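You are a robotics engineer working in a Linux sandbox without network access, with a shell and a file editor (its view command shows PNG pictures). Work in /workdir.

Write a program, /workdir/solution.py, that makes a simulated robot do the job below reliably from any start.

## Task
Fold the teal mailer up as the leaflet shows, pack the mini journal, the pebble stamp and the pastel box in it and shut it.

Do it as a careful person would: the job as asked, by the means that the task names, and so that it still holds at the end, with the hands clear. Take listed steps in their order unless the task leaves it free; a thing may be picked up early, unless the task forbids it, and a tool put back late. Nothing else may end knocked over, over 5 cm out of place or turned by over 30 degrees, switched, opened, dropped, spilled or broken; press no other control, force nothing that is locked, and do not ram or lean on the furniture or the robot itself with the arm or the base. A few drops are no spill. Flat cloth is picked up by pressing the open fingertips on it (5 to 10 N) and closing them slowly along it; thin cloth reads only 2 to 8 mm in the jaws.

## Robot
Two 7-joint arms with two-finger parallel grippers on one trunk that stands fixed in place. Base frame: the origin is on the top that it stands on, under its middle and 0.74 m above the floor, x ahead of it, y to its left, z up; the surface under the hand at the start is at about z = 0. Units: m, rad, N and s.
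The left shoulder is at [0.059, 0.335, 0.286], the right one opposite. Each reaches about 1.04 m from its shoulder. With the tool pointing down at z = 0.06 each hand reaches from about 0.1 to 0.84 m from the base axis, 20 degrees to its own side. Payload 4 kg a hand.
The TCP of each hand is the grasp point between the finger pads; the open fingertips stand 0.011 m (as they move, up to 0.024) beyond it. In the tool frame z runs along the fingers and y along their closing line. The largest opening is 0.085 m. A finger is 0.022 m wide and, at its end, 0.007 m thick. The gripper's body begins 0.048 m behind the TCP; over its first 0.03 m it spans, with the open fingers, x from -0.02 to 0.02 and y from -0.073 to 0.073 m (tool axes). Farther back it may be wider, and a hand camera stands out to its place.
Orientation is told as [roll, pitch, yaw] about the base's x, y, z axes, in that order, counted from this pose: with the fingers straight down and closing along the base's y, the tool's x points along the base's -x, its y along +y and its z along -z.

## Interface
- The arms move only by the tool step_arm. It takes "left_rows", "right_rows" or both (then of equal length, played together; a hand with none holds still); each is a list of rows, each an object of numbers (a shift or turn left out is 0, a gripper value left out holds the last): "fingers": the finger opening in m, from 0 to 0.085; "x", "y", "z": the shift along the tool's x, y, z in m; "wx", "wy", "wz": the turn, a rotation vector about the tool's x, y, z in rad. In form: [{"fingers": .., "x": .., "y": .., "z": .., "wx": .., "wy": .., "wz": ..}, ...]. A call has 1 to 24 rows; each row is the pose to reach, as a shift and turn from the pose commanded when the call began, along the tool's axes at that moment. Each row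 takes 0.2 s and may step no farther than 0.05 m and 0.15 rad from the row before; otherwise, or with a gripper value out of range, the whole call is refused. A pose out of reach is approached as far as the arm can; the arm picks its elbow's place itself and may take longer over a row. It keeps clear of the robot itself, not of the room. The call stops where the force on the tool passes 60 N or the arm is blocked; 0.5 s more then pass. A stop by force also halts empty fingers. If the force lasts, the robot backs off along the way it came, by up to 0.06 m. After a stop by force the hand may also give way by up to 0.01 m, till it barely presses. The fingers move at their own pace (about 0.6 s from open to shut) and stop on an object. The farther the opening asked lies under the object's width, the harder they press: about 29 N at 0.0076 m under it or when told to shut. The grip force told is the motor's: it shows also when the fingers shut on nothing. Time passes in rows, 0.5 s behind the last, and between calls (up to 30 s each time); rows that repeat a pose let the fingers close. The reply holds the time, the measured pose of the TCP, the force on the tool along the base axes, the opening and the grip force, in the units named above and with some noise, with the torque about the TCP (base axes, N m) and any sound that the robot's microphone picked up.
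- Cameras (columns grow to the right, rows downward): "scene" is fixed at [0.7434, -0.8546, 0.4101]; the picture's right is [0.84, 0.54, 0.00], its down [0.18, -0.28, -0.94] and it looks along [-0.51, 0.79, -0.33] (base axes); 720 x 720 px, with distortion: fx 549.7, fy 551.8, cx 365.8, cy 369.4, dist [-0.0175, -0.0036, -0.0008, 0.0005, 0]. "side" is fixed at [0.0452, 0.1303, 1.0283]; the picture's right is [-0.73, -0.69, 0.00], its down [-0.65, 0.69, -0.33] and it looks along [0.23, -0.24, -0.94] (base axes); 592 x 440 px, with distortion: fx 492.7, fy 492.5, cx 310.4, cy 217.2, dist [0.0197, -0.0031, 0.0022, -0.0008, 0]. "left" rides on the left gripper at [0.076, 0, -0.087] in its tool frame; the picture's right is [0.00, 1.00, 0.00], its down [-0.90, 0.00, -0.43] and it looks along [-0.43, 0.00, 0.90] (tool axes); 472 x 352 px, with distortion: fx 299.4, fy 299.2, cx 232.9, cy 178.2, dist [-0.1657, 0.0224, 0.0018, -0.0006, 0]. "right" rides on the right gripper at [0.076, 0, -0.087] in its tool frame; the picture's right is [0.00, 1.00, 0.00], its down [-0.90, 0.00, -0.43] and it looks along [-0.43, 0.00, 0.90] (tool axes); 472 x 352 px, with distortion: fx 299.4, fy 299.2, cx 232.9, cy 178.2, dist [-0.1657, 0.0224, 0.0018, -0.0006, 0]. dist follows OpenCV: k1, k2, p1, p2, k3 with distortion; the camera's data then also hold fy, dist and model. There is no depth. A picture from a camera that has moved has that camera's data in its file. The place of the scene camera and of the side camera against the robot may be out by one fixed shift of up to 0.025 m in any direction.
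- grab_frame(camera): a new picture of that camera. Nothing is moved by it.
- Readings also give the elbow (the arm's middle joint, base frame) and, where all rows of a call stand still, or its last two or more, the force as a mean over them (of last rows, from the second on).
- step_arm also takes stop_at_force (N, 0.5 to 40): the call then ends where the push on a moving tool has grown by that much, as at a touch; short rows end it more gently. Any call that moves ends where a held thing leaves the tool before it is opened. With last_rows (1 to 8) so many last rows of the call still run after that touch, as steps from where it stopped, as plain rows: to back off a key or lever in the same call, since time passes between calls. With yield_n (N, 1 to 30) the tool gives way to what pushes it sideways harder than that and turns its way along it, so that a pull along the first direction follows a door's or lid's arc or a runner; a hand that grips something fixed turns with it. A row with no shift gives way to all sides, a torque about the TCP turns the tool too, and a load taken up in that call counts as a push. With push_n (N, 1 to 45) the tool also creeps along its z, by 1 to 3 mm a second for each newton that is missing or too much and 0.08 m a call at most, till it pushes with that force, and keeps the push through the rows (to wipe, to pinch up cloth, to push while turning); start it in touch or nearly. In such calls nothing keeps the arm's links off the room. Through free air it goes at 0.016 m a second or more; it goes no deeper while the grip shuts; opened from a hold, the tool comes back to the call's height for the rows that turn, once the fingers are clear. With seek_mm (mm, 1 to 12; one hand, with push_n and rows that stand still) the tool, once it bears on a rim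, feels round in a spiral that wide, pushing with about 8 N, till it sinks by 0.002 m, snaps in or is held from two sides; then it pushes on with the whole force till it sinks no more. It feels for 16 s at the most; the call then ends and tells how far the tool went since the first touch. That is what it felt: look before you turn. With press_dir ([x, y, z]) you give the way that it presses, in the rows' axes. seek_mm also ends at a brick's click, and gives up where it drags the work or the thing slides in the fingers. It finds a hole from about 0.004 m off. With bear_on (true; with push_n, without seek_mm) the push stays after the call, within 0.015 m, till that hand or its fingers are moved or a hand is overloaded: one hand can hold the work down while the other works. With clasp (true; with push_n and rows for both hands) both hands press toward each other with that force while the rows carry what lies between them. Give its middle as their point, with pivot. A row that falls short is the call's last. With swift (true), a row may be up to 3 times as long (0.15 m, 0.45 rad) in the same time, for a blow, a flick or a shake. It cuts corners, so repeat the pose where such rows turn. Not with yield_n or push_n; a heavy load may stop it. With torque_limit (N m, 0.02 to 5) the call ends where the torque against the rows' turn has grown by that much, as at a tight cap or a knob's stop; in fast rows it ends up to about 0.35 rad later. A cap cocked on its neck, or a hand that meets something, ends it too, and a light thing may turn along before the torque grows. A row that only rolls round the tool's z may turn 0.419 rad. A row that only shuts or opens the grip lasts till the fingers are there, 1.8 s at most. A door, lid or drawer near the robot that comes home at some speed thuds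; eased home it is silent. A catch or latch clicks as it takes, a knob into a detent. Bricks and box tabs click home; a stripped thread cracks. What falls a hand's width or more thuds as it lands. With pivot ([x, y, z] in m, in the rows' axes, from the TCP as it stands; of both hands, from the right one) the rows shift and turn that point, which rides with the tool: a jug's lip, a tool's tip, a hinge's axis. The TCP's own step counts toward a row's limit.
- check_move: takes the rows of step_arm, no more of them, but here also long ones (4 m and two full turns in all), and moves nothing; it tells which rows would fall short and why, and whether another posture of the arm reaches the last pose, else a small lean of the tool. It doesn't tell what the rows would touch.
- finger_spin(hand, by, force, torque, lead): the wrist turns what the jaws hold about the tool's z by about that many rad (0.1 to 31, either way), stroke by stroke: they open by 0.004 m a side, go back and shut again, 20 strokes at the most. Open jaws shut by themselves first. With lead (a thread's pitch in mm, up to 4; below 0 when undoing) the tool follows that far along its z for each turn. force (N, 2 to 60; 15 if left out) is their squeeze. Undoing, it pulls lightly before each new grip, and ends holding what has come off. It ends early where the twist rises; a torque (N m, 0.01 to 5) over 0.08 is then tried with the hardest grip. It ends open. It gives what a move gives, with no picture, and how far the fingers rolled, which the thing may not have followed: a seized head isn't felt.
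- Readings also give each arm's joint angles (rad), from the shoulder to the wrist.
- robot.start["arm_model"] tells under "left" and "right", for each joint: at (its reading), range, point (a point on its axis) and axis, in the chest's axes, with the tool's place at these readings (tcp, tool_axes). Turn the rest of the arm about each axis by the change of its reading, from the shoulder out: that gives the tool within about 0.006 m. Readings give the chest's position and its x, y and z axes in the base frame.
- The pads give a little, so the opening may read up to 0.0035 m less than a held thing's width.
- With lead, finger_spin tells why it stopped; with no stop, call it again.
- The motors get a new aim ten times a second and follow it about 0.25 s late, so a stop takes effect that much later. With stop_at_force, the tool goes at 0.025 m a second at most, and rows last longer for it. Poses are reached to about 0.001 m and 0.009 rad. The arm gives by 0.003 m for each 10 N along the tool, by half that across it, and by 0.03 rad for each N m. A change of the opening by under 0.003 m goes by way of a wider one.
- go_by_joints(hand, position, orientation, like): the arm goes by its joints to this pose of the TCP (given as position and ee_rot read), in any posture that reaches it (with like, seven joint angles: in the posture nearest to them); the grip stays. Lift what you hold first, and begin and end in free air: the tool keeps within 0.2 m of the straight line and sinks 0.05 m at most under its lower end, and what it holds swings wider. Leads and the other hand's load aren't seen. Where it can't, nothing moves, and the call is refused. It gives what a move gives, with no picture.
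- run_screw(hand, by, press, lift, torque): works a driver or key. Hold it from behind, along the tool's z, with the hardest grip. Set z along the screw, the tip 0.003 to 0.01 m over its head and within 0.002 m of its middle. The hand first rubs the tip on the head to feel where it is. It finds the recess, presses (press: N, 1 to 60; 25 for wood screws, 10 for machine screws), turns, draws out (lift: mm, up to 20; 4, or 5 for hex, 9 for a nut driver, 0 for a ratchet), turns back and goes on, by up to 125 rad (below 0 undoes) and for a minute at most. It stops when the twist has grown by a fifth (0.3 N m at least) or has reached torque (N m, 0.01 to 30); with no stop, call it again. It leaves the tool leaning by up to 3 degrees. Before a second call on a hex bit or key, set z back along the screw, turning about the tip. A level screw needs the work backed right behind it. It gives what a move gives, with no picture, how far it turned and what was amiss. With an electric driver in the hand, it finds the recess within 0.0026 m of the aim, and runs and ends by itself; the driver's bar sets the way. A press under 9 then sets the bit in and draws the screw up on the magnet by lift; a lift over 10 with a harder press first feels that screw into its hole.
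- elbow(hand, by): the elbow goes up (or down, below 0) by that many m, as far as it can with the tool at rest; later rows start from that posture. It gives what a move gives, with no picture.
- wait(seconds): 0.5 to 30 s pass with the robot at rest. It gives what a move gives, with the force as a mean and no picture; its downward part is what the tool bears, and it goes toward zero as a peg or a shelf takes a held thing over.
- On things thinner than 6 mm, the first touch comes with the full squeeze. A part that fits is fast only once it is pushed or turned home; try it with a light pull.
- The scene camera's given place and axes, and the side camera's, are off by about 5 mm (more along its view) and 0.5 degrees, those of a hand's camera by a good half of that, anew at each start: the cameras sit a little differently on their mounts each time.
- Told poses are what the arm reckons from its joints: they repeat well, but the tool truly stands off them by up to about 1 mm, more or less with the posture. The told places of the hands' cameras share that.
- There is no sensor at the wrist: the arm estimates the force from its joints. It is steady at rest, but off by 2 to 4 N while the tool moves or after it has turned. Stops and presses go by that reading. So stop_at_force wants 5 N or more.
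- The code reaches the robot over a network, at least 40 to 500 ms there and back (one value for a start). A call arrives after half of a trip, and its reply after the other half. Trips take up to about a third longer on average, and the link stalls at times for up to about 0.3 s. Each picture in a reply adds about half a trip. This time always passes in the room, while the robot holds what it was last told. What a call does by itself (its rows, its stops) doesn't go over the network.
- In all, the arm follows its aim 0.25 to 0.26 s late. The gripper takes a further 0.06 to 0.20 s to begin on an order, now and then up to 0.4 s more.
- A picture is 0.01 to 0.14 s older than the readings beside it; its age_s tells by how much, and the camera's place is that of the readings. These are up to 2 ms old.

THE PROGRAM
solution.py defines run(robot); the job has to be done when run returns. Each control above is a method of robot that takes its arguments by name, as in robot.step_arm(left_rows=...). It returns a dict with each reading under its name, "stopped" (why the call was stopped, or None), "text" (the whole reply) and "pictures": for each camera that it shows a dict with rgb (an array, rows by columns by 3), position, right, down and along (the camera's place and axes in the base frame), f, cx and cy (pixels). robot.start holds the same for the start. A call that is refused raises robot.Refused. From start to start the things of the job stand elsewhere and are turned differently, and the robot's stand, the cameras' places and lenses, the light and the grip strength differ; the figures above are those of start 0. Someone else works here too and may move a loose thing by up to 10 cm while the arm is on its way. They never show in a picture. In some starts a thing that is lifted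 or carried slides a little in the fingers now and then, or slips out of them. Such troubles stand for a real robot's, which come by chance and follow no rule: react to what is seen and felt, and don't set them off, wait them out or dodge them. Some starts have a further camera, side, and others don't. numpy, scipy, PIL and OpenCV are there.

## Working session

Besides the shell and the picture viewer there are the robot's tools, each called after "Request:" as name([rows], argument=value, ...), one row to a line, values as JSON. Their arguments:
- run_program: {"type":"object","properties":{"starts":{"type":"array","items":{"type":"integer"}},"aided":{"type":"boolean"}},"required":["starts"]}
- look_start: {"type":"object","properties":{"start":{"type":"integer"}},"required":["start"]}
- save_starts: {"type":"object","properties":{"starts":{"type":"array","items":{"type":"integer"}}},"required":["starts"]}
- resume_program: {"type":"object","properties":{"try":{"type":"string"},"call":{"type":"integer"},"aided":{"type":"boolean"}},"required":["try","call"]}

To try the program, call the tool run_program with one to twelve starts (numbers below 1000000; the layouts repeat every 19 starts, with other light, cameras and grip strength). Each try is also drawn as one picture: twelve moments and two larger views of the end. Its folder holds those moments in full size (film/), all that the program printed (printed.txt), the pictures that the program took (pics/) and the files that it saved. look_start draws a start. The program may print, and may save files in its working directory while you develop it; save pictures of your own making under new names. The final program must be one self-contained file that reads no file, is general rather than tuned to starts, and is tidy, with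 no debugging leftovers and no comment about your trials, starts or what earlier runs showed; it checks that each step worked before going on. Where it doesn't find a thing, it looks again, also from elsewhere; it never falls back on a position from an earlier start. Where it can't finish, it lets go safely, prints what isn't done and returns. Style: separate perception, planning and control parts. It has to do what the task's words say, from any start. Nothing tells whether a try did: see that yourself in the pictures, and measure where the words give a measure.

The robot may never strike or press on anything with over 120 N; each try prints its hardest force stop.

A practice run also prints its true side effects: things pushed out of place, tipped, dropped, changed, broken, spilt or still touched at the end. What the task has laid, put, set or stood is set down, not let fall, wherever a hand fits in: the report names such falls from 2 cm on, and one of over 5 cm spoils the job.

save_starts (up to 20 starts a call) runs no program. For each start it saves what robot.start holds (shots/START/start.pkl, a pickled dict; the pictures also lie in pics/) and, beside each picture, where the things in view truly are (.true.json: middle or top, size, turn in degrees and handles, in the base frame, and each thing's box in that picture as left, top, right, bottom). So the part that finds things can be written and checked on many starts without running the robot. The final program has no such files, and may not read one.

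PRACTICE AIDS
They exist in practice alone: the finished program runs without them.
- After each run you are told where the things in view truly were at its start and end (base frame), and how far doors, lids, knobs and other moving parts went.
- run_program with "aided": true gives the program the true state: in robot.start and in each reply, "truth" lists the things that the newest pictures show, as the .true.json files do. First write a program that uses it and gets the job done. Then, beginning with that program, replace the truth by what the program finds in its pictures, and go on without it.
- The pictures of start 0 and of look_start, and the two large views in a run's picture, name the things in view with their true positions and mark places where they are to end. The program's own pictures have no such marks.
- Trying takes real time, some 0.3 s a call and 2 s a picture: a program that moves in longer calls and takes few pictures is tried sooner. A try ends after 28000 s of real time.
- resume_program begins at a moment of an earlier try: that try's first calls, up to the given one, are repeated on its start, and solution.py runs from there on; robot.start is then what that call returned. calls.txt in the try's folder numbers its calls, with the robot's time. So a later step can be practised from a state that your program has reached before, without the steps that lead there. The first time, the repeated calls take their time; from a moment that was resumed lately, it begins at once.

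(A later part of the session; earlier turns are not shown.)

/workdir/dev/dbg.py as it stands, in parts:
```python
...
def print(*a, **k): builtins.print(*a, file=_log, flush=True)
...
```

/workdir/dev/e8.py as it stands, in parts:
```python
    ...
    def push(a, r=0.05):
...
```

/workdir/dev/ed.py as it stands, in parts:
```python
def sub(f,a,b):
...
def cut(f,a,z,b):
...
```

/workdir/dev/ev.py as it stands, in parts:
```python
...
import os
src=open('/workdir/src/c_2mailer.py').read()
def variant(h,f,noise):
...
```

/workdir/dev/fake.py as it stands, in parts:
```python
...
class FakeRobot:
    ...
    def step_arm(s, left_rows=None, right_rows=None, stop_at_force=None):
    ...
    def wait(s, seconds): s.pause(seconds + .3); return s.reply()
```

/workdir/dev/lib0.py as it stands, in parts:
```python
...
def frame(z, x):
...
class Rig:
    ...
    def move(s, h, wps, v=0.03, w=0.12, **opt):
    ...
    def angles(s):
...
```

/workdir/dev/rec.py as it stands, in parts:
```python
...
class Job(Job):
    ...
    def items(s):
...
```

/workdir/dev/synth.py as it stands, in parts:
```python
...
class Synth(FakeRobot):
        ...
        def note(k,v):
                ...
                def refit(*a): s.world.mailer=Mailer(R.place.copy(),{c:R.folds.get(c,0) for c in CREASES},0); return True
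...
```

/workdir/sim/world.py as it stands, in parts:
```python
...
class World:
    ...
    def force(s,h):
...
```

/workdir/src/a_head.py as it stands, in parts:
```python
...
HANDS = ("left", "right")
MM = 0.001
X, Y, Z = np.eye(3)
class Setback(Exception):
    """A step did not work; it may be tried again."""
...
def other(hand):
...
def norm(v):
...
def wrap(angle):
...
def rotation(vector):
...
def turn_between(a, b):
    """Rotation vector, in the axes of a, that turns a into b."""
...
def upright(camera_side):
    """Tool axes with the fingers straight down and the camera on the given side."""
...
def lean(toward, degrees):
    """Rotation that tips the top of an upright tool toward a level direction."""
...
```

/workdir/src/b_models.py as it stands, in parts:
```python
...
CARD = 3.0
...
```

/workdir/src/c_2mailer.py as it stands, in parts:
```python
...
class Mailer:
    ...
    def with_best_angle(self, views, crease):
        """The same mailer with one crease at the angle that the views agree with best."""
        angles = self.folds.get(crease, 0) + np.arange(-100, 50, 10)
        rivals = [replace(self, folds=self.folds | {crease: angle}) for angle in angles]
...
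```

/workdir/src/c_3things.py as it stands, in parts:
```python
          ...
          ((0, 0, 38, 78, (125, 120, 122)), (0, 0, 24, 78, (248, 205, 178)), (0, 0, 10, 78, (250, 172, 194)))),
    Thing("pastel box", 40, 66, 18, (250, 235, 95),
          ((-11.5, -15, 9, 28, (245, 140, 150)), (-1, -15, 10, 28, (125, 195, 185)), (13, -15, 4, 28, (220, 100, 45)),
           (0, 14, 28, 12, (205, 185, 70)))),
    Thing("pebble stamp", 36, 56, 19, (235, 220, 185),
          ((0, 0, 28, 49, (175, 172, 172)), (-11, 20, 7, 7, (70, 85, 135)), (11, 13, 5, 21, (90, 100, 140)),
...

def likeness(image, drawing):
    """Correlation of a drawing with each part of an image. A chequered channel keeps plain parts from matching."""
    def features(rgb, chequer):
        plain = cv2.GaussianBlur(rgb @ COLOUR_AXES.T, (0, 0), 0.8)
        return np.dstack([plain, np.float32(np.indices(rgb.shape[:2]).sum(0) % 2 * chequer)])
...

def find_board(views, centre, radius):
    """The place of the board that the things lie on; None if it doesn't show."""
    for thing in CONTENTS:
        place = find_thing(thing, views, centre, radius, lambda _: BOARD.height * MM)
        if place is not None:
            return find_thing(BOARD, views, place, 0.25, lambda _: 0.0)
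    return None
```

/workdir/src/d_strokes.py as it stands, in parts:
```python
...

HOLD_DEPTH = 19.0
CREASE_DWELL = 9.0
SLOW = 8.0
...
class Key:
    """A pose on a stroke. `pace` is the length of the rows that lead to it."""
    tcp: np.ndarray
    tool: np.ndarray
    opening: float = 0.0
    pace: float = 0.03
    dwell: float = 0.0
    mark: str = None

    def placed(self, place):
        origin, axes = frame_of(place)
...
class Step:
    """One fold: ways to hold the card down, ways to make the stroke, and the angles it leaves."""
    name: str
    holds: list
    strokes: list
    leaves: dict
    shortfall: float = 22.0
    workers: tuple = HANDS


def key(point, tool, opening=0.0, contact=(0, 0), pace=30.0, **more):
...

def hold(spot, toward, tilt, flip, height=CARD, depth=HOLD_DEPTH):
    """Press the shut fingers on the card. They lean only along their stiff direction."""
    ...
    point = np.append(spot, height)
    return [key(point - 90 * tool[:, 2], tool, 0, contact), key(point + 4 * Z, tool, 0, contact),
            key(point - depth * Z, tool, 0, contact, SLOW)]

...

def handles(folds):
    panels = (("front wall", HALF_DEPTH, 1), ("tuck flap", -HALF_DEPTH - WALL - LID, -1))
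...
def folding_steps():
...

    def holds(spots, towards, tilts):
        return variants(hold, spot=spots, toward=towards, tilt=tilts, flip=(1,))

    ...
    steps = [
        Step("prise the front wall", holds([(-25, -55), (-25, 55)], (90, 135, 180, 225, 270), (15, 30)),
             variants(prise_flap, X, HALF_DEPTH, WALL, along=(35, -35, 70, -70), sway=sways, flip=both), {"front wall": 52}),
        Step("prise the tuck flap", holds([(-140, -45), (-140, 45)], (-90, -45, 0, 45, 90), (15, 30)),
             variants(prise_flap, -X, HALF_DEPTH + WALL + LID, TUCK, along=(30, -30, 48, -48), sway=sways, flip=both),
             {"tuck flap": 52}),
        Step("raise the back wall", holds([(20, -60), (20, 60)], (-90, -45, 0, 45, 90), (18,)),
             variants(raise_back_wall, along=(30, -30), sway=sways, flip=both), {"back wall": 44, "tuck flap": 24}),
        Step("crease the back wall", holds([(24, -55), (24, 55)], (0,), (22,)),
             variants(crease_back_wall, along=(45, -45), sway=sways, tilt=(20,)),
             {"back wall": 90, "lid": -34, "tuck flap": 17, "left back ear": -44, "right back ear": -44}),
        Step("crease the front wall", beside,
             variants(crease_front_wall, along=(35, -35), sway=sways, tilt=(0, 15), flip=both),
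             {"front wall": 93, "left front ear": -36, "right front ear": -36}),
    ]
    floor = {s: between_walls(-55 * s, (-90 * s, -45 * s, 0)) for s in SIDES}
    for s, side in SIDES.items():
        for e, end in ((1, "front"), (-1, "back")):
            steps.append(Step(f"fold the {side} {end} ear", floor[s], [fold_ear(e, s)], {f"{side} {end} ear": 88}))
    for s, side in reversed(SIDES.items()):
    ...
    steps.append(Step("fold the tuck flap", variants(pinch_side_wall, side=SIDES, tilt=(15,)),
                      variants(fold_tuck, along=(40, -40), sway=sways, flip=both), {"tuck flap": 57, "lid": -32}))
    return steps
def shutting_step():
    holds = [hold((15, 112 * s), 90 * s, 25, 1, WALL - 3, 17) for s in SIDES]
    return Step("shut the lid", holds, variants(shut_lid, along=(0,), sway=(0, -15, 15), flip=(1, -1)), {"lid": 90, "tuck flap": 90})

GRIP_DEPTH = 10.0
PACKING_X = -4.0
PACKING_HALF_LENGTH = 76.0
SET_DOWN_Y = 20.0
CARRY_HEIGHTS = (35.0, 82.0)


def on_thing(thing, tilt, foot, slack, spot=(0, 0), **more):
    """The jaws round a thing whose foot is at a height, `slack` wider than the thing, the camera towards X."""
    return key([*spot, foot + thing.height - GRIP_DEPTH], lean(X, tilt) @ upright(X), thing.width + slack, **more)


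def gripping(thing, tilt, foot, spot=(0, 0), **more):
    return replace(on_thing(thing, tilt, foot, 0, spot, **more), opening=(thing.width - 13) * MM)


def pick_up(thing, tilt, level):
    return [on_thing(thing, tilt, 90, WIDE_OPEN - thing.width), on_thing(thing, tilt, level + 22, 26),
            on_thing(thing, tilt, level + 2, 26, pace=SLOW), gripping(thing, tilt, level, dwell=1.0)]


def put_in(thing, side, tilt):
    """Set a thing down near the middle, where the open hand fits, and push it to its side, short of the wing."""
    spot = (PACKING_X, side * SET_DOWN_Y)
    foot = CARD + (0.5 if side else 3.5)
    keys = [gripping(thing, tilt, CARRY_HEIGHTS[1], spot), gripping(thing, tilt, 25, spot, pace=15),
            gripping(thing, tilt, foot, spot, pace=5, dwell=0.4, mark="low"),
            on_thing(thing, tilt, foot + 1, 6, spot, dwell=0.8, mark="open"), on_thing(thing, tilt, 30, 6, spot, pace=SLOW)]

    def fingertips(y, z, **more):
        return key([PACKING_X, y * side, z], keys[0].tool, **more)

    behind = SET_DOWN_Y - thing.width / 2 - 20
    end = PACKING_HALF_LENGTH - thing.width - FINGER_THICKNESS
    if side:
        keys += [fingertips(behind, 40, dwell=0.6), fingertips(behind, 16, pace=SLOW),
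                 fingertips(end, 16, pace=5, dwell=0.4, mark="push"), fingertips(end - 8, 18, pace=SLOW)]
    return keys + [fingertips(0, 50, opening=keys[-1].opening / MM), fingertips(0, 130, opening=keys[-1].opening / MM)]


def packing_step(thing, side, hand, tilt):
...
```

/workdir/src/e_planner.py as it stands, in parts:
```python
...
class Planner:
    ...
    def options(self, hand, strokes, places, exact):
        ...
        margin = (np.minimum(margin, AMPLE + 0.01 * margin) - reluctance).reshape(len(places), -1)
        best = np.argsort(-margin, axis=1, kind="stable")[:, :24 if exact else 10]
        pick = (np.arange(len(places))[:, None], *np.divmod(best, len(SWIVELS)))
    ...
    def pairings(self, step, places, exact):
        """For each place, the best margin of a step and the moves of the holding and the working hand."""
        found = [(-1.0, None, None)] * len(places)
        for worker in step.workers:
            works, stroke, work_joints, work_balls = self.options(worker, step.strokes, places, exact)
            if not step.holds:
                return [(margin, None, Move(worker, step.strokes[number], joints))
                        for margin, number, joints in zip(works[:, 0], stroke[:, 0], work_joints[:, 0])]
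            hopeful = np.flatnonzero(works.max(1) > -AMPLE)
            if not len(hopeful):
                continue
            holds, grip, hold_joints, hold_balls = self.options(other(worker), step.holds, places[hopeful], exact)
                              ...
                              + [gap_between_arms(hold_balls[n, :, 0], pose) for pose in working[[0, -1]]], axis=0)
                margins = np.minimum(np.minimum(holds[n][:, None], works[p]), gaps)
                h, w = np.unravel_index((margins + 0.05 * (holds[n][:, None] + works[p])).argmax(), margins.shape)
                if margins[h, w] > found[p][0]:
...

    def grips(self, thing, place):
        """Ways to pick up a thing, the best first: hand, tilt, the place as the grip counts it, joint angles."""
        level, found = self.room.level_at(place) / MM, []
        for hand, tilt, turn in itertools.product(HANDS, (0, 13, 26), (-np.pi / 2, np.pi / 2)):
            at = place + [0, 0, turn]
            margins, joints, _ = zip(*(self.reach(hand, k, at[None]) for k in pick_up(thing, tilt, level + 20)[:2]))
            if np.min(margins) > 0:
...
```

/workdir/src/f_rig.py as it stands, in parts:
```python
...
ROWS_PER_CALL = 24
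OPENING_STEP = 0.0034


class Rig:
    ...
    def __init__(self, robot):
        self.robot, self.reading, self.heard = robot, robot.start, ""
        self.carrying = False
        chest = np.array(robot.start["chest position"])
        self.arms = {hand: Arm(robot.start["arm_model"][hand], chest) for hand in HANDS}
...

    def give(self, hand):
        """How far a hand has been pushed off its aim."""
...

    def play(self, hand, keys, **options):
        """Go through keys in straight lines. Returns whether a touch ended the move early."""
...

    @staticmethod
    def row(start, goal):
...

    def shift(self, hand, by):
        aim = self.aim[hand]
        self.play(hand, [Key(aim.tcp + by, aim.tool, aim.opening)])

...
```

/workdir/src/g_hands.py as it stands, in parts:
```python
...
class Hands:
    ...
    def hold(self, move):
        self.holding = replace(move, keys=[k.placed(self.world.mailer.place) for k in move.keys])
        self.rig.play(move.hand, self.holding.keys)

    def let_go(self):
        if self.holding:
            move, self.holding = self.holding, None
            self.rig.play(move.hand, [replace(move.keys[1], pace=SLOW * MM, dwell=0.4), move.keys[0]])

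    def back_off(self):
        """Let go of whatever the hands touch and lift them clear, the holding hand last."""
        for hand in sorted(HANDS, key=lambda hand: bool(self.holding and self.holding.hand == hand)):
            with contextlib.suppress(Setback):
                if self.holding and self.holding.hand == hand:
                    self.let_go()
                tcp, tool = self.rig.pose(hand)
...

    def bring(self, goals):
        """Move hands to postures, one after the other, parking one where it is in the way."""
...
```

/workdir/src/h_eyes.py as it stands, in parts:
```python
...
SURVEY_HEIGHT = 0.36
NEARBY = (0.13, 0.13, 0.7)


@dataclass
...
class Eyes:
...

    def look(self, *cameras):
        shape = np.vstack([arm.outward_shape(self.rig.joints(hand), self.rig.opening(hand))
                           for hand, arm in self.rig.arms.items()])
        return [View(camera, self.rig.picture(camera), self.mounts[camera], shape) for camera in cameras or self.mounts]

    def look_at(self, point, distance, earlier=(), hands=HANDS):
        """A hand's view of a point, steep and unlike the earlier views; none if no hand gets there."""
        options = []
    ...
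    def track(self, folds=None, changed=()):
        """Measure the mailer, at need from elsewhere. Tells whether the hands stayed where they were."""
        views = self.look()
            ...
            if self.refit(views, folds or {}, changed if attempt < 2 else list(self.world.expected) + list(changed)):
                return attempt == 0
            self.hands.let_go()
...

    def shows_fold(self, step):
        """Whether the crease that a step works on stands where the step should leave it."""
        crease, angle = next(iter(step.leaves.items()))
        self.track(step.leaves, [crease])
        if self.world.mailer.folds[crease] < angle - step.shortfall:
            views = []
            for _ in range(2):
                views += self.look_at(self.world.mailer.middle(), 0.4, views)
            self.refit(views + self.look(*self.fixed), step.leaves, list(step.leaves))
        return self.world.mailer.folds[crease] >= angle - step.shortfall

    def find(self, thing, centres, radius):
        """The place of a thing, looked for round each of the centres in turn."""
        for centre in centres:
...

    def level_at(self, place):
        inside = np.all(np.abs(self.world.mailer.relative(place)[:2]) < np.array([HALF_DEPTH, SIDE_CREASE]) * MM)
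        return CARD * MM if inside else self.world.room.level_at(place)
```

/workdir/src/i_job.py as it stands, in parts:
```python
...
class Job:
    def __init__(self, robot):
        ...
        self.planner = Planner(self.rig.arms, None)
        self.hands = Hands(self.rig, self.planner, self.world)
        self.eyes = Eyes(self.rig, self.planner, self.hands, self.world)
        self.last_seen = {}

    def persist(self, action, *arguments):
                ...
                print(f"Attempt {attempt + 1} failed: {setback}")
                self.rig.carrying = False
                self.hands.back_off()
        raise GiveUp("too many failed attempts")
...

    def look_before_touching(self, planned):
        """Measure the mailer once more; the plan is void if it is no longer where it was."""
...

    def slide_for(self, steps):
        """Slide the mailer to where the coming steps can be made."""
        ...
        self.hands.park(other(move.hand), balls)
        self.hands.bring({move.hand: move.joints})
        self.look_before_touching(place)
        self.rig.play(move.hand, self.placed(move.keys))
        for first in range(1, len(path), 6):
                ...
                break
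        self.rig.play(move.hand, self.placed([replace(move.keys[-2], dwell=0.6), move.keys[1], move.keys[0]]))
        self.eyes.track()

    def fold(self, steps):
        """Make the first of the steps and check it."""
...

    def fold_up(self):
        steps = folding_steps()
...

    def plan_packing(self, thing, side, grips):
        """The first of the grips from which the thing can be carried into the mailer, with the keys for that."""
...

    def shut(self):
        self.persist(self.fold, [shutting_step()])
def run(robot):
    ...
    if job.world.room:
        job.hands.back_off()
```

```bash
cd /workdir && cp -r src tmp/src_v1 && python3 - <<'E'
exec(open('dev/ed.py').read())
f='d_strokes.py'
sub(f,'''HOLD_DEPTH = 19.0
''','''HOLD_FORCE = 46.0
''')
sub(f,'''    """A pose on a stroke. `pace` is the length of the rows that lead to it."""''','''    """A pose on a stroke.

    `pace` is the length of the rows that lead to it. With `feel` a touch on the way there ends the stroke.
    A holding hand goes on down from it till it presses with the force `push`.
    """''')
sub(f,'''    dwell: float = 0.0
''','''    dwell: float = 0.0
    feel: bool = False
    push: float = 0.0
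''')
sub(f,'''    """One fold: ways to hold the card down, ways to make the stroke, and the angles it leaves."""''','''    """One fold: ways to hold the card down, ways to make the stroke, and the angles it leaves.

    The first of these angles may fall short by `shortfall`. With `in_line` the stroke pushes hard
    along X and would turn the card unless it is held in line with that push.
    """''')
sub(f,'''    workers: tuple = HANDS
''','''    workers: tuple = HANDS
    in_line: bool = False
''')
sub(f,'height=CARD, depth=HOLD_DEPTH):','height=CARD, depth=12.0, push=HOLD_FORCE):')
sub(f,'key(point - depth * Z, tool, 0, contact, SLOW)]','key(point - depth * Z, tool, 0, contact, SLOW, dwell=0.4, push=push)]')
sub(f,'key(point + 4 * Z, tool, 0, contact),','key(point + 6 * Z, tool, 0, contact),')
sub(f,'''def handles(folds):''','''def drop_handle(keys):
    return [replace(keys[-2], dwell=0.6), keys[1], keys[0]]


def square_front_wall(along, sway, flip):
    """Pinch the front wall upright, since folding its ears has pushed it outward."""
    keys = take_handle(HALF_DEPTH, 1, along, sway, flip)
    return keys + [replace(keys[-1], dwell=3)] + drop_handle(keys)


def handles(folds):''')
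sub(f,'''        return variants(hold, spot=spots, toward=towards, tilt=tilts, flip=(1,))''','''        return variants(hold, tilt=tilts, toward=towards, spot=spots, flip=(1,), **more)''')
sub(f,'def holds(spots, towards, tilts):','def holds(spots, towards, tilts, **more):')
sub(f,'''holds([(-25, -55), (-25, 55)], (90, 135, 180, 225, 270), (15, 30)),''','''holds([(-28, -55), (-28, 55), (-28, 0)], (90, 270, 135, 225, 180), (15, 30)),''')
sub(f,'''sway=sways, flip=both), {"front wall": 52}),''','''sway=sways, flip=both),
             {"front wall": 52}, in_line=True),''')
sub(f,'''holds([(-140, -45), (-140, 45)], (-90, -45, 0, 45, 90), (15, 30)),''','''holds([(-140, -45), (-140, 45), (-140, 0)], (-90, 90, -45, 45, 0), (15, 30)),''')
sub(f,'''{"tuck flap": 52}),''','''{"tuck flap": 52}, in_line=True),''')
sub(f,'''"left back ear": -44, "right back ear": -44}),''','''"left back ear": -44, "right back ear": -44}, 7),''')
sub(f,'''{"front wall": 93, "left front ear": -36, "right front ear": -36}),''','''{"front wall": 91, "left front ear": -27, "right front ear": -27}, 7),''')
sub(f,'''{"back wall": 44, "tuck flap": 24}''','''{"back wall": 46, "tuck flap": 21}, 15''')
sub(f,'''    for s, side in SIDES.items():
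        steps.append(Step(f"fold the {side} lid wing", holds([(-5, -14 * s)], towards=(0,), tilts=(0,)),
                          variants(fold_wing, s, flip=(1,)), {f"{side} lid wing": 92, "lid": -5}))''','''    steps.append(Step("square the front wall", None,
                      variants(square_front_wall, along=(0,), sway=sways, flip=both), {"front wall": 90}))
    for s, side in SIDES.items():
        steps.append(Step(f"fold the {side} lid wing", holds([(-5, -14 * s)], towards=(0,), tilts=(0,), push=(40,)),
                          variants(fold_wing, s, flip=(1,)), {f"{side} lid wing": 92, "lid": -13}))''')
sub(f,'{"tuck flap": 57, "lid": -32}','{"tuck flap": 57, "lid": -35}')
sub(f,'WALL - 3, 17) for','WALL - 3, 17, push=0) for')
cut(f,'''

GRIP_DEPTH''',None,'''
GRIP_DEPTH = 10.0
PACKING_X = -4.0
PACKING_HALF_LENGTH = 76.5
SET_DOWN_Y = 21.0
CARRY_HEIGHTS = (30.0, 82.0)


def on_thing(thing, tilt, foot, slack, spot=(0, 0), **more):
    """The jaws round a thing whose foot is at a height, `slack` wider than the thing, the camera towards X."""
    return key([*spot, foot + thing.height - GRIP_DEPTH], lean(X, tilt) @ upright(X), thing.width + slack, **more)


def gripping(thing, tilt, foot, spot=(0, 0), **more):
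    return replace(on_thing(thing, tilt, foot, 0, spot, **more), opening=(thing.width - 13) * MM)


def pick_up(thing, tilt, level):
    return [on_thing(thing, tilt, 90, WIDE_OPEN - thing.width), on_thing(thing, tilt, 70, 26),
            on_thing(thing, tilt, level + 2, 26, pace=5, feel=True), gripping(thing, tilt, level, dwell=1.0)]


def put_in(thing, tilt, spot):
    """Lower a thing into the mailer till it touches."""
    return [gripping(thing, tilt, CARRY_HEIGHTS[1], spot), gripping(thing, tilt, 16, spot, pace=5, feel=True),
            gripping(thing, tilt, CARD - 6, spot, pace=2, feel=True)]


def packing_step(thing, y, hand, tilt):
    return Step(f"pack the {thing.name}", None, [put_in(thing, tilt, (PACKING_X, y))], {}, workers=(hand,))


def footprint(thing, place):
    """The lowest and the highest X and Y (mm) of a thing at a place in the mailer frame."""
    corners = to_world(place, thing.corners())[:, :2] / MM
    return np.array([corners.min(0), corners.max(0)])


def set_down_y(packed, side):
    """Where to lower a thing: into the widest gap between those packed, but near the middle, where the hand fits."""
    spans = sorted(tuple(footprint(thing, place)[:, 1]) for thing, place in packed.items())
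    gaps = np.r_[-PACKING_HALF_LENGTH, np.ravel(spans), PACKING_HALF_LENGTH].reshape(-1, 2)
    return np.clip(gaps[np.diff(gaps).argmax()].mean() + side * SET_DOWN_Y, -SET_DOWN_Y, SET_DOWN_Y)


def push_aside(thing, place, side, tilt):
    """Push a thing along the mailer's floor to its side, stopping short of where the lid's wing comes down."""
    def at(y, z, **more):
        return key([np.clip(place[0] / MM, -15, 15), y * side, z], lean(X, tilt) @ upright(X), **more)

    behind = min(footprint(thing, place)[:, 1] * side) - FINGER_THICKNESS - 5
    crosswise = abs(np.cos(place[2])) > 0.7
    end = PACKING_HALF_LENGTH - (thing.length if crosswise else thing.width) - FINGER_THICKNESS
    return [at(0, 130), at(behind, 50), at(behind, 15, pace=3, feel=True), at(end, 15, pace=5, dwell=0.4),
            at(end - 6, 17, pace=SLOW), at(10, 50), at(0, 130)]


def pushing_step(thing, place, side):
    return Step(f"push the {thing.name} aside", None, variants(push_aside, thing, place, side, tilt=(0, 13, 26)), {})


def lies_inside(place):
    return np.all(np.abs(place[:2]) < np.array([HALF_DEPTH, SIDE_CREASE]) * MM)


def lies_aside(thing, place, side):
    return side * place[1] / MM > PACKING_HALF_LENGTH - thing.width / 2 - 6
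''')

f='e_planner.py'
sub(f,'''            if not step.holds:
                return [(margin, None, Move(worker, step.strokes[number], joints))
                        for margin, number, joints in zip(works[:, 0], stroke[:, 0], work_joints[:, 0])]
''','''            if not step.holds:
                for p, w in enumerate(works.argmax(1)):
                    if works[p, w] > found[p][0]:
                        found[p] = (works[p, w], None, Move(worker, step.strokes[stroke[p, w]], work_joints[p, w]))
                continue
''')
sub(f,'''                margins = np.minimum(np.minimum(holds[n][:, None], works[p]), gaps)
''','''                gaps = np.minimum(gaps, steadiness[np.ix_(grip[n], stroke[p])])
                margins = np.minimum(np.minimum(holds[n][:, None], works[p]), gaps)
''')
sub(f,'''        found = [(-1.0, None, None)] * len(places)
''','''        found = [(-1.0, None, None)] * len(places)
        levers = np.subtract.outer([keys[-1].tcp[1] for keys in step.holds or []],
                                   [keys[0].tcp[1] for keys in step.strokes])
        steadiness = AMPLE - 0.17 * np.abs(levers) * step.in_line
''')
sub(f,'24 if exact else 10]','32 if exact else 12]')
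sub(f,'''    def grips(self, thing, place):
        """Ways to pick up a thing, the best first: hand, tilt, the place as the grip counts it, joint angles."""
        level, found = self.room.level_at(place) / MM, []''','''    def grips(self, thing, place):
        """Ways to pick up a thing, the best first: hand, tilt, the place as the grip counts it, joint angles."""
        found = []''')
sub(f,'''for k in pick_up(thing, tilt, level + 20)[:2]))''','''for k in pick_up(thing, tilt, 45)[:3:2]))''')

f='f_rig.py'
sub(f,'''OPENING_STEP = 0.0034
''','''OPENING_STEP = 0.0034
TOUCH = 7.0
''')
sub(f,'''        self.robot, self.reading, self.heard = robot, robot.start, ""
        self.carrying = False
''','''        self.robot, self.reading, self.heard = robot, robot.start, ""
        self.loaded = None
''')
sub(f,'''    def give(self''','''    def force(self, hand):
        return np.array(self.reading[f"{hand}_force"])

    def give(self''')
cut(f,'    def play(','    @staticmethod','''    def play(self, hand, keys):
        """Go through keys in straight lines. Returns whether a touch ended the move early."""
        rows, last = [], self.aim[hand]
        for goal in keys:
            turn = turn_between(last.tool, goal.tool)
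            count = int(np.ceil(max(norm(goal.tcp - last.tcp) / goal.pace, norm(turn) / ROW_TURN,
                                    abs(goal.opening - last.opening) / 0.03, 0.5)))
            leg = [Key(last.tcp + (goal.tcp - last.tcp) * t, last.tool @ rotation(turn * t),
                       last.opening + (goal.opening - last.opening) * t) for t in np.arange(1, count + 1) / count]
            if goal.feel:
                self.send(hand, rows)
                if self.send(hand, leg, stop_at_force=TOUCH):
                    return True
                rows = []
            elif goal.dwell > 1.5:
                self.send(hand, rows + leg)
                self.note(self.robot.wait(seconds=goal.dwell - 1))
                rows = []
            else:
                rows += leg + [goal] * round(goal.dwell / ROW_TIME)
            last = goal
        return self.send(hand, rows)

    def send(self, hand, rows, **feeling):
        while rows:
            start, batch = self.aim[hand], rows[:ROWS_PER_CALL]
            reply = self.note(self.robot.step_arm(**{f"{hand}_rows": [self.row(start, k) for k in batch]}, **feeling))
            self.aim[hand], done = batch[-1], len(batch)
            if reply["stopped"] or "out of reach" in reply["text"]:
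                number = re.search(r"row (\\d+)", reply["stopped"] or reply["text"])
                done = min(int(number[1]), done) if number else done
                self.aim[hand] = Key(*self.pose(hand), batch[done - 1].opening)
                if "left the tool" not in (reply["stopped"] or ""):
                    if reply["stopped"] and feeling:
                        return True
                elif self.loaded != hand:
                    return self.play(hand, [replace(k, pace=0.045, dwell=0) for k in rows[done - 1:]])
                raise Setback(reply["stopped"] or f"out of the {hand} hand's reach")
            rows = rows[done:]
        return False

''')
sub(f,'''    def shift(self, hand, by):
        aim = self.aim[hand]
        self.play(hand, [Key(aim.tcp + by, aim.tool, aim.opening)])''','''    def shift(self, hand, by, **more):
        aim = self.aim[hand]
        self.play(hand, [Key(aim.tcp + by, aim.tool, aim.opening, **more)])''')

f='g_hands.py'
sub(f,'''        self.rig.play(move.hand, self.holding.keys)
''','''        self.rig.play(move.hand, self.holding.keys)
        if move.keys[-1].push:
            lack = move.keys[-1].push / max(self.rig.force(move.hand)[2], 10) - 1
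            self.rig.shift(move.hand, -Z * np.clip(lack * self.rig.give(move.hand)[2], -0.004, 0.011), pace=SLOW * MM)

    def release(self):
        """Open round a thing that has been set down, and draw the fingers off it."""
        hand, self.rig.loaded = self.rig.loaded, None
        tcp, tool = self.rig.pose(hand)
        opening = min(self.rig.opening(hand) + 0.007, WIDE_OPEN * MM)
        self.rig.play(hand, [Key(tcp, tool, opening, dwell=0.8), Key(tcp + 0.025 * Z, tool, opening, SLOW * MM),
                             Key(tcp + 0.12 * Z, tool, opening)])
''')
sub(f,'''        for hand in sorted(HANDS, key''','''        if self.rig.loaded and self.rig.opening(self.rig.loaded) > self.rig.aim[self.rig.loaded].opening + 0.005:
            with contextlib.suppress(Setback):
                self.rig.shift(self.rig.loaded, (0.02 - self.rig.pose(self.rig.loaded)[0][2]) * Z, pace=0.004, feel=True)
                self.release()
        self.rig.loaded = None
        for hand in sorted(HANDS, key''')
sub(f,'''    def bring(self''','''    def withdraw(self):
        """Take both hands clear of the work."""
        self.back_off()
        for hand in HANDS:
            with contextlib.suppress(Setback):
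                for joints in self.parking_postures(hand)[:1]:
                    self.bring({hand: joints})

    def bring(self''')

f='c_2mailer.py'
sub(f,'np.arange(-100, 50, 10)','np.arange(-100, 100, 10)')
sub(f,'''        angles = self.folds.get(crease, 0) + np.arange(-100, 100, 10)
        rivals = [replace(self, folds=self.folds | {crease: angle}) for angle in angles]''','''        rivals = [replace(self, folds=self.folds | {crease: angle}) for angle in range(-50, 101, 10)]''')
sub(f,'4e-6 *','1e-5 *')

f='c_3things.py'
cut(f,'def find_board',None,'''def find_board(views, centre, radius):
    """The place of the board that the things lie on; None if it doesn't show."""
    places = []
    for thing in CONTENTS:
        place = find_thing(thing, views, *((places[0], 0.25) if places else (centre, radius)), lambda _: BOARD.height * MM)
        places += [] if place is None else [place]
    if not places:
        return None
    return find_thing(BOARD, views, np.mean(places, axis=0), 0.14 - 0.035 * len(places), lambda _: 0.0)


''')
a=open('src/'+f).read(); i=a.index('    Thing("pastel box"'); j=a.index('    Thing("pebble'); k=a.index(')\n\n\ndef likeness')
open('src/'+f,'w').write(a[:i]+a[j:k]+a[i:j]+a[k:])

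f='h_eyes.py'
sub(f,'''NEARBY = (0.13, 0.13, 0.7)
''','''NEARBY = (0.13, 0.13, 0.7)
TELLING_AREA = 0.0008
''')
sub(f,'''    def look(self, *cameras):
        shape = np.vstack([arm.outward_shape(self.rig.joints(hand), self.rig.opening(hand))
                           for hand, arm in self.rig.arms.items()])
''','''    def look(self, *cameras):
        """Views from the named cameras. Without names from all, and a thing in a hand counts as part of the robot."""
        shape = np.vstack([arm.outward_shape(self.rig.joints(hand), self.rig.opening(hand))
                           for hand, arm in self.rig.arms.items()])
        if self.rig.loaded and not cameras:
            shape = np.vstack([shape, np.append(self.rig.pose(self.rig.loaded)[0] - 0.015 * Z, 0.058)])
''')
cut(f,'    def shows_fold','    def find(','''    def shows_fold(self, step):
        """Whether the crease that a step works on stands where the step should leave it."""
        crease, angle = next(iter(step.leaves.items()))
        views = self.track(step.leaves, [crease])
        mailer = self.world.mailer
        unfolded = replace(mailer, folds=mailer.folds | {crease: min(self.world.expected.get(crease, 0), angle - 45)})
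        if mailer.folds[crease] < angle - step.shortfall or mailer.agreement(views) < unfolded.agreement(views) + TELLING_AREA:
            for _ in range(2):
                views += self.look_at(mailer.middle(), 0.42, views)
            self.refit(views + self.look(*self.fixed), step.leaves, list(step.leaves))
        return self.world.mailer.folds[crease] >= angle - step.shortfall

''')
sub(f,'''        """Measure the mailer, at need from elsewhere. Tells whether the hands stayed where they were."""''','''        """Measure the mailer, at need from elsewhere. Gives the views that showed it."""''')
sub(f,'return attempt == 0','return views')
sub(f,'''        inside = np.all(np.abs(self.world.mailer.relative(place)[:2]) < np.array([HALF_DEPTH, SIDE_CREASE]) * MM)
        return CARD * MM if inside else self.world.room.level_at(place)''','''        return CARD * MM if lies_inside(self.world.mailer.relative(place)) else self.world.room.level_at(place)''')
sub(f,'''    def level_at(self''','''    def slip_in_hand(self, thing, tilt):
        """How far (mm, along the mailer's X) a thing that is held over the mailer sits off its place in the fingers."""
        tcp = self.rig.pose(self.rig.loaded)[0]
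        foot = tcp - frame_of(self.world.mailer.place)[1] @ gripping(thing, tilt, 0).tcp
        place = find_thing(thing, self.look(self.rig.loaded), foot, 0.03, lambda _: foot[2])
        return 0.0 if place is None else (self.world.mailer.relative(place) - self.world.mailer.relative(foot))[0] / MM

    def level_at(self''')

f='i_job.py'
sub(f,'''        self.last_seen = {}
''','''        self.last_seen, self.packed, self.begun = {}, {}, None
''')
sub(f,'''                self.rig.carrying = False
                self.hands''','''                self.hands''')
cut(f,'    def look_before_touching','    def slide_for','''    def check_unmoved(self, planned):
        if norm((self.world.mailer.place - planned) * [1, 1, 0.15]) > MOVED:
            raise Setback("the mailer isn't where it was")

    def approach(self, *moves):
        """Bring hands to the beginnings of their moves and measure the mailer once more from there."""
        planned, goals = self.world.mailer.place, {move.hand: move.joints for move in moves}
        self.hands.bring(goals)
        if not self.eyes.refit(self.eyes.look(), {}):
            self.eyes.track()
            self.check_unmoved(planned)
            self.hands.bring(goals)
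        self.check_unmoved(planned)

''')
sub(f,'''        self.hands.bring({move.hand: move.joints})
        self.look_before_touching(place)
''','''        self.approach(move)
''')
sub(f,'''[replace(move.keys[-2], dwell=0.6), move.keys[1], move.keys[0]]''','drop_handle(move.keys)')
cut(f,'    def fold(self','    def fold_up','''    def stroke(self, steps):
        """Make the stroke of the first of the steps."""
        step = steps[0]
        margin, holder, worker = self.rate(step)
        if margin < WORKABLE:
            self.slide_for(steps)
            margin, holder, worker = self.rate(step)
        if margin < -0.004:
            raise Setback(f"no room to {step.name}")
        if holder:
            self.approach(holder, worker)
            held_at = self.world.mailer.place
            self.hands.hold(holder)
            self.eyes.refit(self.eyes.look(), {})
            self.check_unmoved(held_at)
        else:
            self.hands.park(other(worker.hand), self.planner.rehearse(replace(worker, keys=self.placed(worker.keys)))[1])
            self.approach(worker)
        self.begun = step
        if self.rig.play(worker.hand, self.placed(worker.keys)):
            raise Setback(f"the {worker.hand} hand met something on its way to {step.name}")
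        self.hands.let_go()
        self.begun = None

    def fold(self, steps):
        """Make the first of the steps and check it. A stroke that broke off may have done its work."""
        step = steps[0]
        if not (self.begun is step and self.eyes.shows_fold(step)):
            self.stroke(steps)
            if not self.eyes.shows_fold(step):
                raise Setback(f"couldn't {step.name}")
        self.world.expected |= step.leaves

''')
cut(f,'    def plan_packing','    def shut(','''    def plan_packing(self, thing, y, grips):
        """The first of the grips from which the thing can be carried into the mailer, with the keys for that."""
        mailer = self.world.mailer
        goal = np.append(to_world(mailer.place, np.array([[PACKING_X, y, 0]]) * MM)[0, :2], mailer.place[2])
        for hand, tilt, place, joints in grips:
            if self.rate(packing_step(thing, y, hand, tilt))[0] > 0:
                carry = self.planner.carry(hand, thing, tilt, place, goal, mailer.points())
                keys = (carry or []) + self.placed(put_in(thing, tilt, (PACKING_X, y)))
                margin, balls = self.planner.rehearse(Move(hand, keys, joints))
                if carry and margin > 0:
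                    return (hand, tilt, place, joints), carry, balls
        return None

    def take(self, thing, place, y):
        """Grip a thing. Gives the hand's tilt and the keys that carry the thing over the mailer."""
        grips = self.planner.grips(thing, place)
        plan = self.plan_packing(thing, y, grips)
        if grips and not plan:
            self.slide_for([packing_step(thing, y, *grips[0][:2]), shutting_step()])
            plan = self.plan_packing(thing, y, grips)
        if not plan:
            raise Setback(f"no way to bring the {thing.name} into the mailer")
        (hand, tilt, planned, joints), _, balls = plan
        self.hands.park(other(hand), balls)
        self.hands.bring({hand: joints})
        self.rig.open(hand, WIDE_OPEN * MM)

        self.eyes.refit(self.eyes.look(), {})
        place = find_thing(thing, self.eyes.look(hand), planned, 0.03, self.eyes.level_at)
        if place is None:
            raise Setback(f"the {thing.name} isn't where it was")
        place[2] = planned[2] + wrap(2 * (place[2] - planned[2]) + np.pi) / 2
        plan = self.plan_packing(thing, y, [(hand, tilt, place, joints)])
        if not plan:
            raise Setback(f"no way to bring the {thing.name} into the mailer")
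        if self.rig.play(hand, [k.placed(place) for k in pick_up(thing, tilt, self.eyes.level_at(place) / MM)]):
            raise Setback(f"the {hand} hand met something on its way to the {thing.name}")
        self.rig.loaded = hand
        return tilt, plan[1]

    def fetch(self, thing, place, y):
        """Bring a thing into the mailer, minding that it stays in the hand."""
        tilt, keys = self.take(thing, place, y)
        hand, planned = self.rig.loaded, self.world.mailer.place
        try:
            for part in (keys[:1], keys[1:], []):
                if abs(self.rig.opening(hand) / MM - thing.width) > 6:
                    raise Setback(f"the {thing.name} isn't in the hand")
                self.rig.play(hand, part)
            self.eyes.refit(self.eyes.look(), {})
            spot = (PACKING_X - self.eyes.slip_in_hand(thing, tilt), y)
            self.rig.play(hand, self.placed(put_in(thing, tilt, spot)))
        finally:
            self.last_seen[thing] = self.rig.pose(hand)[0]
        self.hands.release()

    def check_inside(self, thing):
        self.eyes.track()
        place = self.world.mailer.relative(self.eyes.find(thing, [self.world.mailer.place] * 2, 0.12))
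        if not lies_inside(place):
            raise Setback(f"the {thing.name} isn't in the mailer")
        self.packed[thing] = place

    def pack(self, thing, side):
        """Put a thing into the mailer, push it to its side if it has one, and check both."""
        room, middle = self.world.room, self.world.mailer.middle()
        centres = [at for at in (self.last_seen.get(thing), room.board) if at is not None]
        centres += [middle + 0.3 * room.axes @ heading(bearing) for bearing in (90, 180, 270)]
        if thing not in self.packed:
            place = self.last_seen[thing] = self.eyes.find(thing, centres, 0.27)
            if not lies_inside(self.world.mailer.relative(place)):
                self.fetch(thing, place, set_down_y(self.packed, side))
        self.check_inside(thing)
        for _ in range(2):
            if side and not lies_aside(thing, self.packed[thing], side):
                try:
                    self.stroke([pushing_step(thing, self.packed[thing], side)])
                except Setback as setback:
                    print(f"The push failed: {setback}")
                    self.hands.back_off()
                self.check_inside(thing)

    def pack_all(self):
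        for thing, side in zip(CONTENTS, (1, -1, 0)):
            self.persist(self.pack, thing, side)

''')
sub(f,'hand, planned = self.rig.loaded, self.world.mailer.place','hand = self.rig.loaded')
sub(f,'job.hands.back_off()','job.hands.withdraw()')
E
cat dev/synth.py | head -100
```

```text
"""whole job with a kinematic robot and drawn pictures"""
exec(open('/workdir/dev/off.py').read())
import os; QUICK=os.environ.get('QUICK'); FIND=find_thing
ROOMS=pickle.load(open('/workdir/dev/rooms.pkl','rb')); RAYS={}
class Synth(FakeRobot):
    def __init__(s,n,side=True,push=None):
        FakeRobot.__init__(s,n); r=s.room=ROOMS[n]; s.place=r['place'].copy(); s.folds={}; s.things={t:[r['things'][t.name].copy(),.006] for t in CONTENTS}
        if push is not None: s.place+=push
        s.cams=s.start['pictures']; s.held={}; s.sliding=False; s.watch=Synth.see; s.worst={}; s.tag=''
        if not side: del s.cams['side']
        s.end=max((to_world(r['board'],BOARD.corners())@r['ax'])[:,1])+.1
    def see(s,kind):
        B={h:s.arms[h].balls(s.q[h]) for h in HANDS}; o,R=frame_of(s.room['leaf'])
        def note(k,v):
            if v<s.worst.get(k,(9,))[0]: s.worst[k]=(v,'%s/%s/%.0f'%(s.tag,kind,s.t))
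        note('arms',gap_between_arms(B['left'][None],B['right'][None])[0,0])
        for h in HANDS:
            b=B[h]; q=np.abs((b-o)@R); note('leaf',(np.minimum(norm(np.maximum(q-[.21,.09,.1],0)),norm(np.maximum(q-[.21,.04,.265],0)))-ARM_RADII).min())
            note('wall',(b@s.room['ax'][:,0]-s.room['front']+.8-ARM_RADII).min()); note('stand',min((distance_to_rod(b,*r)-ARM_RADII).min() for r in STAND))
            if kind=='swing': note('card',(cKDTree(to_world(s.place,card_points(s.folds))).query(b)[0]-ARM_RADII).min())
            p,T=s.cmd[h]; hp=np.array([*(p+.02*T[:,2])[:2],np.arctan2(T[1,1],T[0,1])]); z=(p+.02*T[:,2])[2]
            def rel(pl): return (pl-hp)@frame_of(hp)[1]
            def absol(r): return hp+frame_of(hp)[1]@r
            if h in s.held:
                t,r,dz=s.held[h]
                if t=='box':
                    if s.g[h]>.004: del s.held[h]
                    else: s.place=absol(r); s.carry_along()
                elif s.g[h]>t.width*MM:
                    del s.held[h]; q=Mailer(s.place,{}).relative(s.things[t][0]); s.things[t][1]=.003
                    if .012<abs(q[1])<.03: q[1]=np.sign(q[1])*(76-t.width/2)*MM
                    s.things[t].append(q); s.carry_along()
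                else: s.things[t]=[absol(r),z+dz]
            elif s.sliding and s.g[h]<.001 and z<.04: s.held[h]=('box',rel(s.place),0)
            else:
                for t,x in s.things.items():
                    if norm(x[0][:2]-hp[:2])<.008 and z<.025 and t.width-16<s.g[h]/MM<t.width: s.held[h]=(t,rel(x[0]),x[1]-z)
    def carry_along(s):
        for x in s.things.values():
            if len(x)>2: x[0]=s.place+frame_of(s.place)[1]@x[2]
    def reply(s,*a):
        r=FakeRobot.reply(s,*a)
        for h,(t,_,_) in s.held.items(): r[h+'_gripper_width']=.003 if t=='box' else t.width*MM
        return r
    def grab_frame(s,camera):
        p=dict(s.cams[camera]); H,W=p['rgb'].shape[:2]; s.t+=.3
        if camera in HANDS:
            tcp,T=s.cmd[camera]; c,n=polar(1,25.5); p.update(position=tcp+T@HAND_CAMERA,right=T[:,1],down=T@[-c,0,-n],along=T@[-n,0,c])
        v=View.__new__(View); v.position=np.array(p['position']); v.axes=np.array([p[k] for k in('right','down','along')]); v.mount=np.zeros(6); v.focal=np.array([p['f'],p['fy']]); v.centre=np.array([p['cx'],p['cy']]); v.distortion=np.array(p['dist'],float)
        k=(camera,p['f'])
        if k not in RAYS: g=np.dstack(np.meshgrid(np.arange(.5,W,2),np.arange(.5,H,2))); u=cv2.undistortPoints(((g-v.centre)/v.focal).reshape(-1,1,2),np.eye(3),v.distortion)[:,0]; RAYS[k]=np.c_[u,np.ones(len(u))].reshape(H//2,W//2,3)
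        ax=s.room['ax']; d=RAYS[k]@v.axes@ax; q=v.position@ax+d*(v.position[2]/np.maximum(-d[...,2:],.02)); im=np.empty(q.shape,np.uint8); im[:]=(180,150,125)
        im[(q[...,0]<s.room['front'])&(q[...,1]<s.end)]=PINE; im[(q[...,0]<s.room['front']-.8)|(d[...,2]>-.1)]=(205,195,182); im=cv2.resize(im,(W,H))
        def poly(P,col):
            P=np.vstack([np.linspace(a,b,8)[:-1] for a,b in zip(P,np.roll(P,-1,0))])
            if (v.in_camera(P)[:,2]>.01).all(): cv2.fillPoly(im,[np.int32(v.project(P)*16)],[int(x) for x in col],cv2.LINE_8,4)
        o,R=frame_of(s.room['leaf']); f=R[:,1]*np.sign(R[:,1]@ax[:,0]); poly(np.array([o+a*.21*R[:,0]+y*f+z*Z for a,y,z in((1,.095,0),(-1,.095,0),(-1,-.06,.265),(1,-.06,.265))]),(225,220,210))
        poly(to_world(s.room['board'],BOARD.corners())+.006*Z,WALNUT)
        for name,(A,sh) in panel_frames(s.folds).items():
            P=to_world(s.place,panel_corners(name)@A.T+sh); nn=frame_of(s.place)[1]@A[:,2]; poly(P+.0015*nn*np.sign(nn@(v.position-P[0])),(65,145,145))
        for t,x in s.things.items():
            for a,b,w,l,col in((0,0,t.width,t.length,t.colour),*t.patches): poly(to_world(x[0],Thing('',w,l,0,0).corners()+np.array([a,b,t.height])*MM)+x[1]*Z,col)
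        p['rgb']=cv2.GaussianBlur(im,(0,0),.7); return {'pictures':{camera:p},'stopped':None,'text':''}
def trial(n,side=True,push=None):
    R=Synth(n,side,push); t=time.time(); log=[]; global Job,print; J0=Job
    class J(J0):
        def __init__(s,r):
            J0.__init__(s,r); R.job=s; f=s.eyes.shows_fold
            def g(step): R.folds|=step.leaves; s.rig.heard+='click click'; return f(step)
            s.eyes.shows_fold=g
            if QUICK:
                def refit(*a): s.world.mailer=Mailer(R.place.copy(),{c:R.folds.get(c,0) for c in CREASES},0); return True
                sv=s.eyes.survey; fn='/workdir/tmp/room%d.pkl'%n
                def survey():
                    if not os.path.exists(fn): sv(); pickle.dump((s.world.room.__dict__,R.q),open(fn,'wb'))
                    d,R.q=pickle.load(open(fn,'rb')); room=Room.__new__(Room); room.__dict__=d; s.world.room=s.planner.room=room; refit()
                    R.cmd={h:R.arms[h].forward(R.q[h])[:2] for h in HANDS}; s.rig.note(R.reply()); [s.rig.take_aim_from_reading(h) for h in HANDS]
                    s.eyes.refit=refit; s.eyes.look=lambda *a:[]; globals()['find_thing']=lambda t,*a:R.things[t][0].copy()
                s.eyes.survey=survey; globals()['find_thing']=FIND
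        def fold(s,steps):
            R.tag=steps[0].name
            if not log: log.append('survey %.0fs %s'%(R.t,perr(s.world.mailer.place,R.place)))
            J0.fold(s,steps); log.append('.')
        def pack(s,*a): R.tag='pack'; J0.pack(s,*a); log.append('P')
        def slide_for(s,*a):
            p=R.place.copy(); R.sliding=True
            try: J0.slide_for(s,*a)
            finally: R.sliding=False; log.append('[%.2f %d]'%(norm((R.place-p)[:2]),np.degrees(wrap(R.place[2]-p[2]))))
    Job=J; import builtins; print=lambda *a:log.append('<%s>'%' '.join(map(str,a)))
    try: run(R)
    finally: Job=J0; print=builtins.print; print(n,''.join(log),'sim %.0fs cpu %.0fs'%(R.t,time.time()-t),{k:(round(v*1000),g) for k,(v,g) in R.worst.items() if v<.005},flush=True)
    return R
if __name__=='__main__':
    cv2.setNumThreads(1)
    for n in map(int,sys.argv[1:]): trial(n%19,n<19)
```

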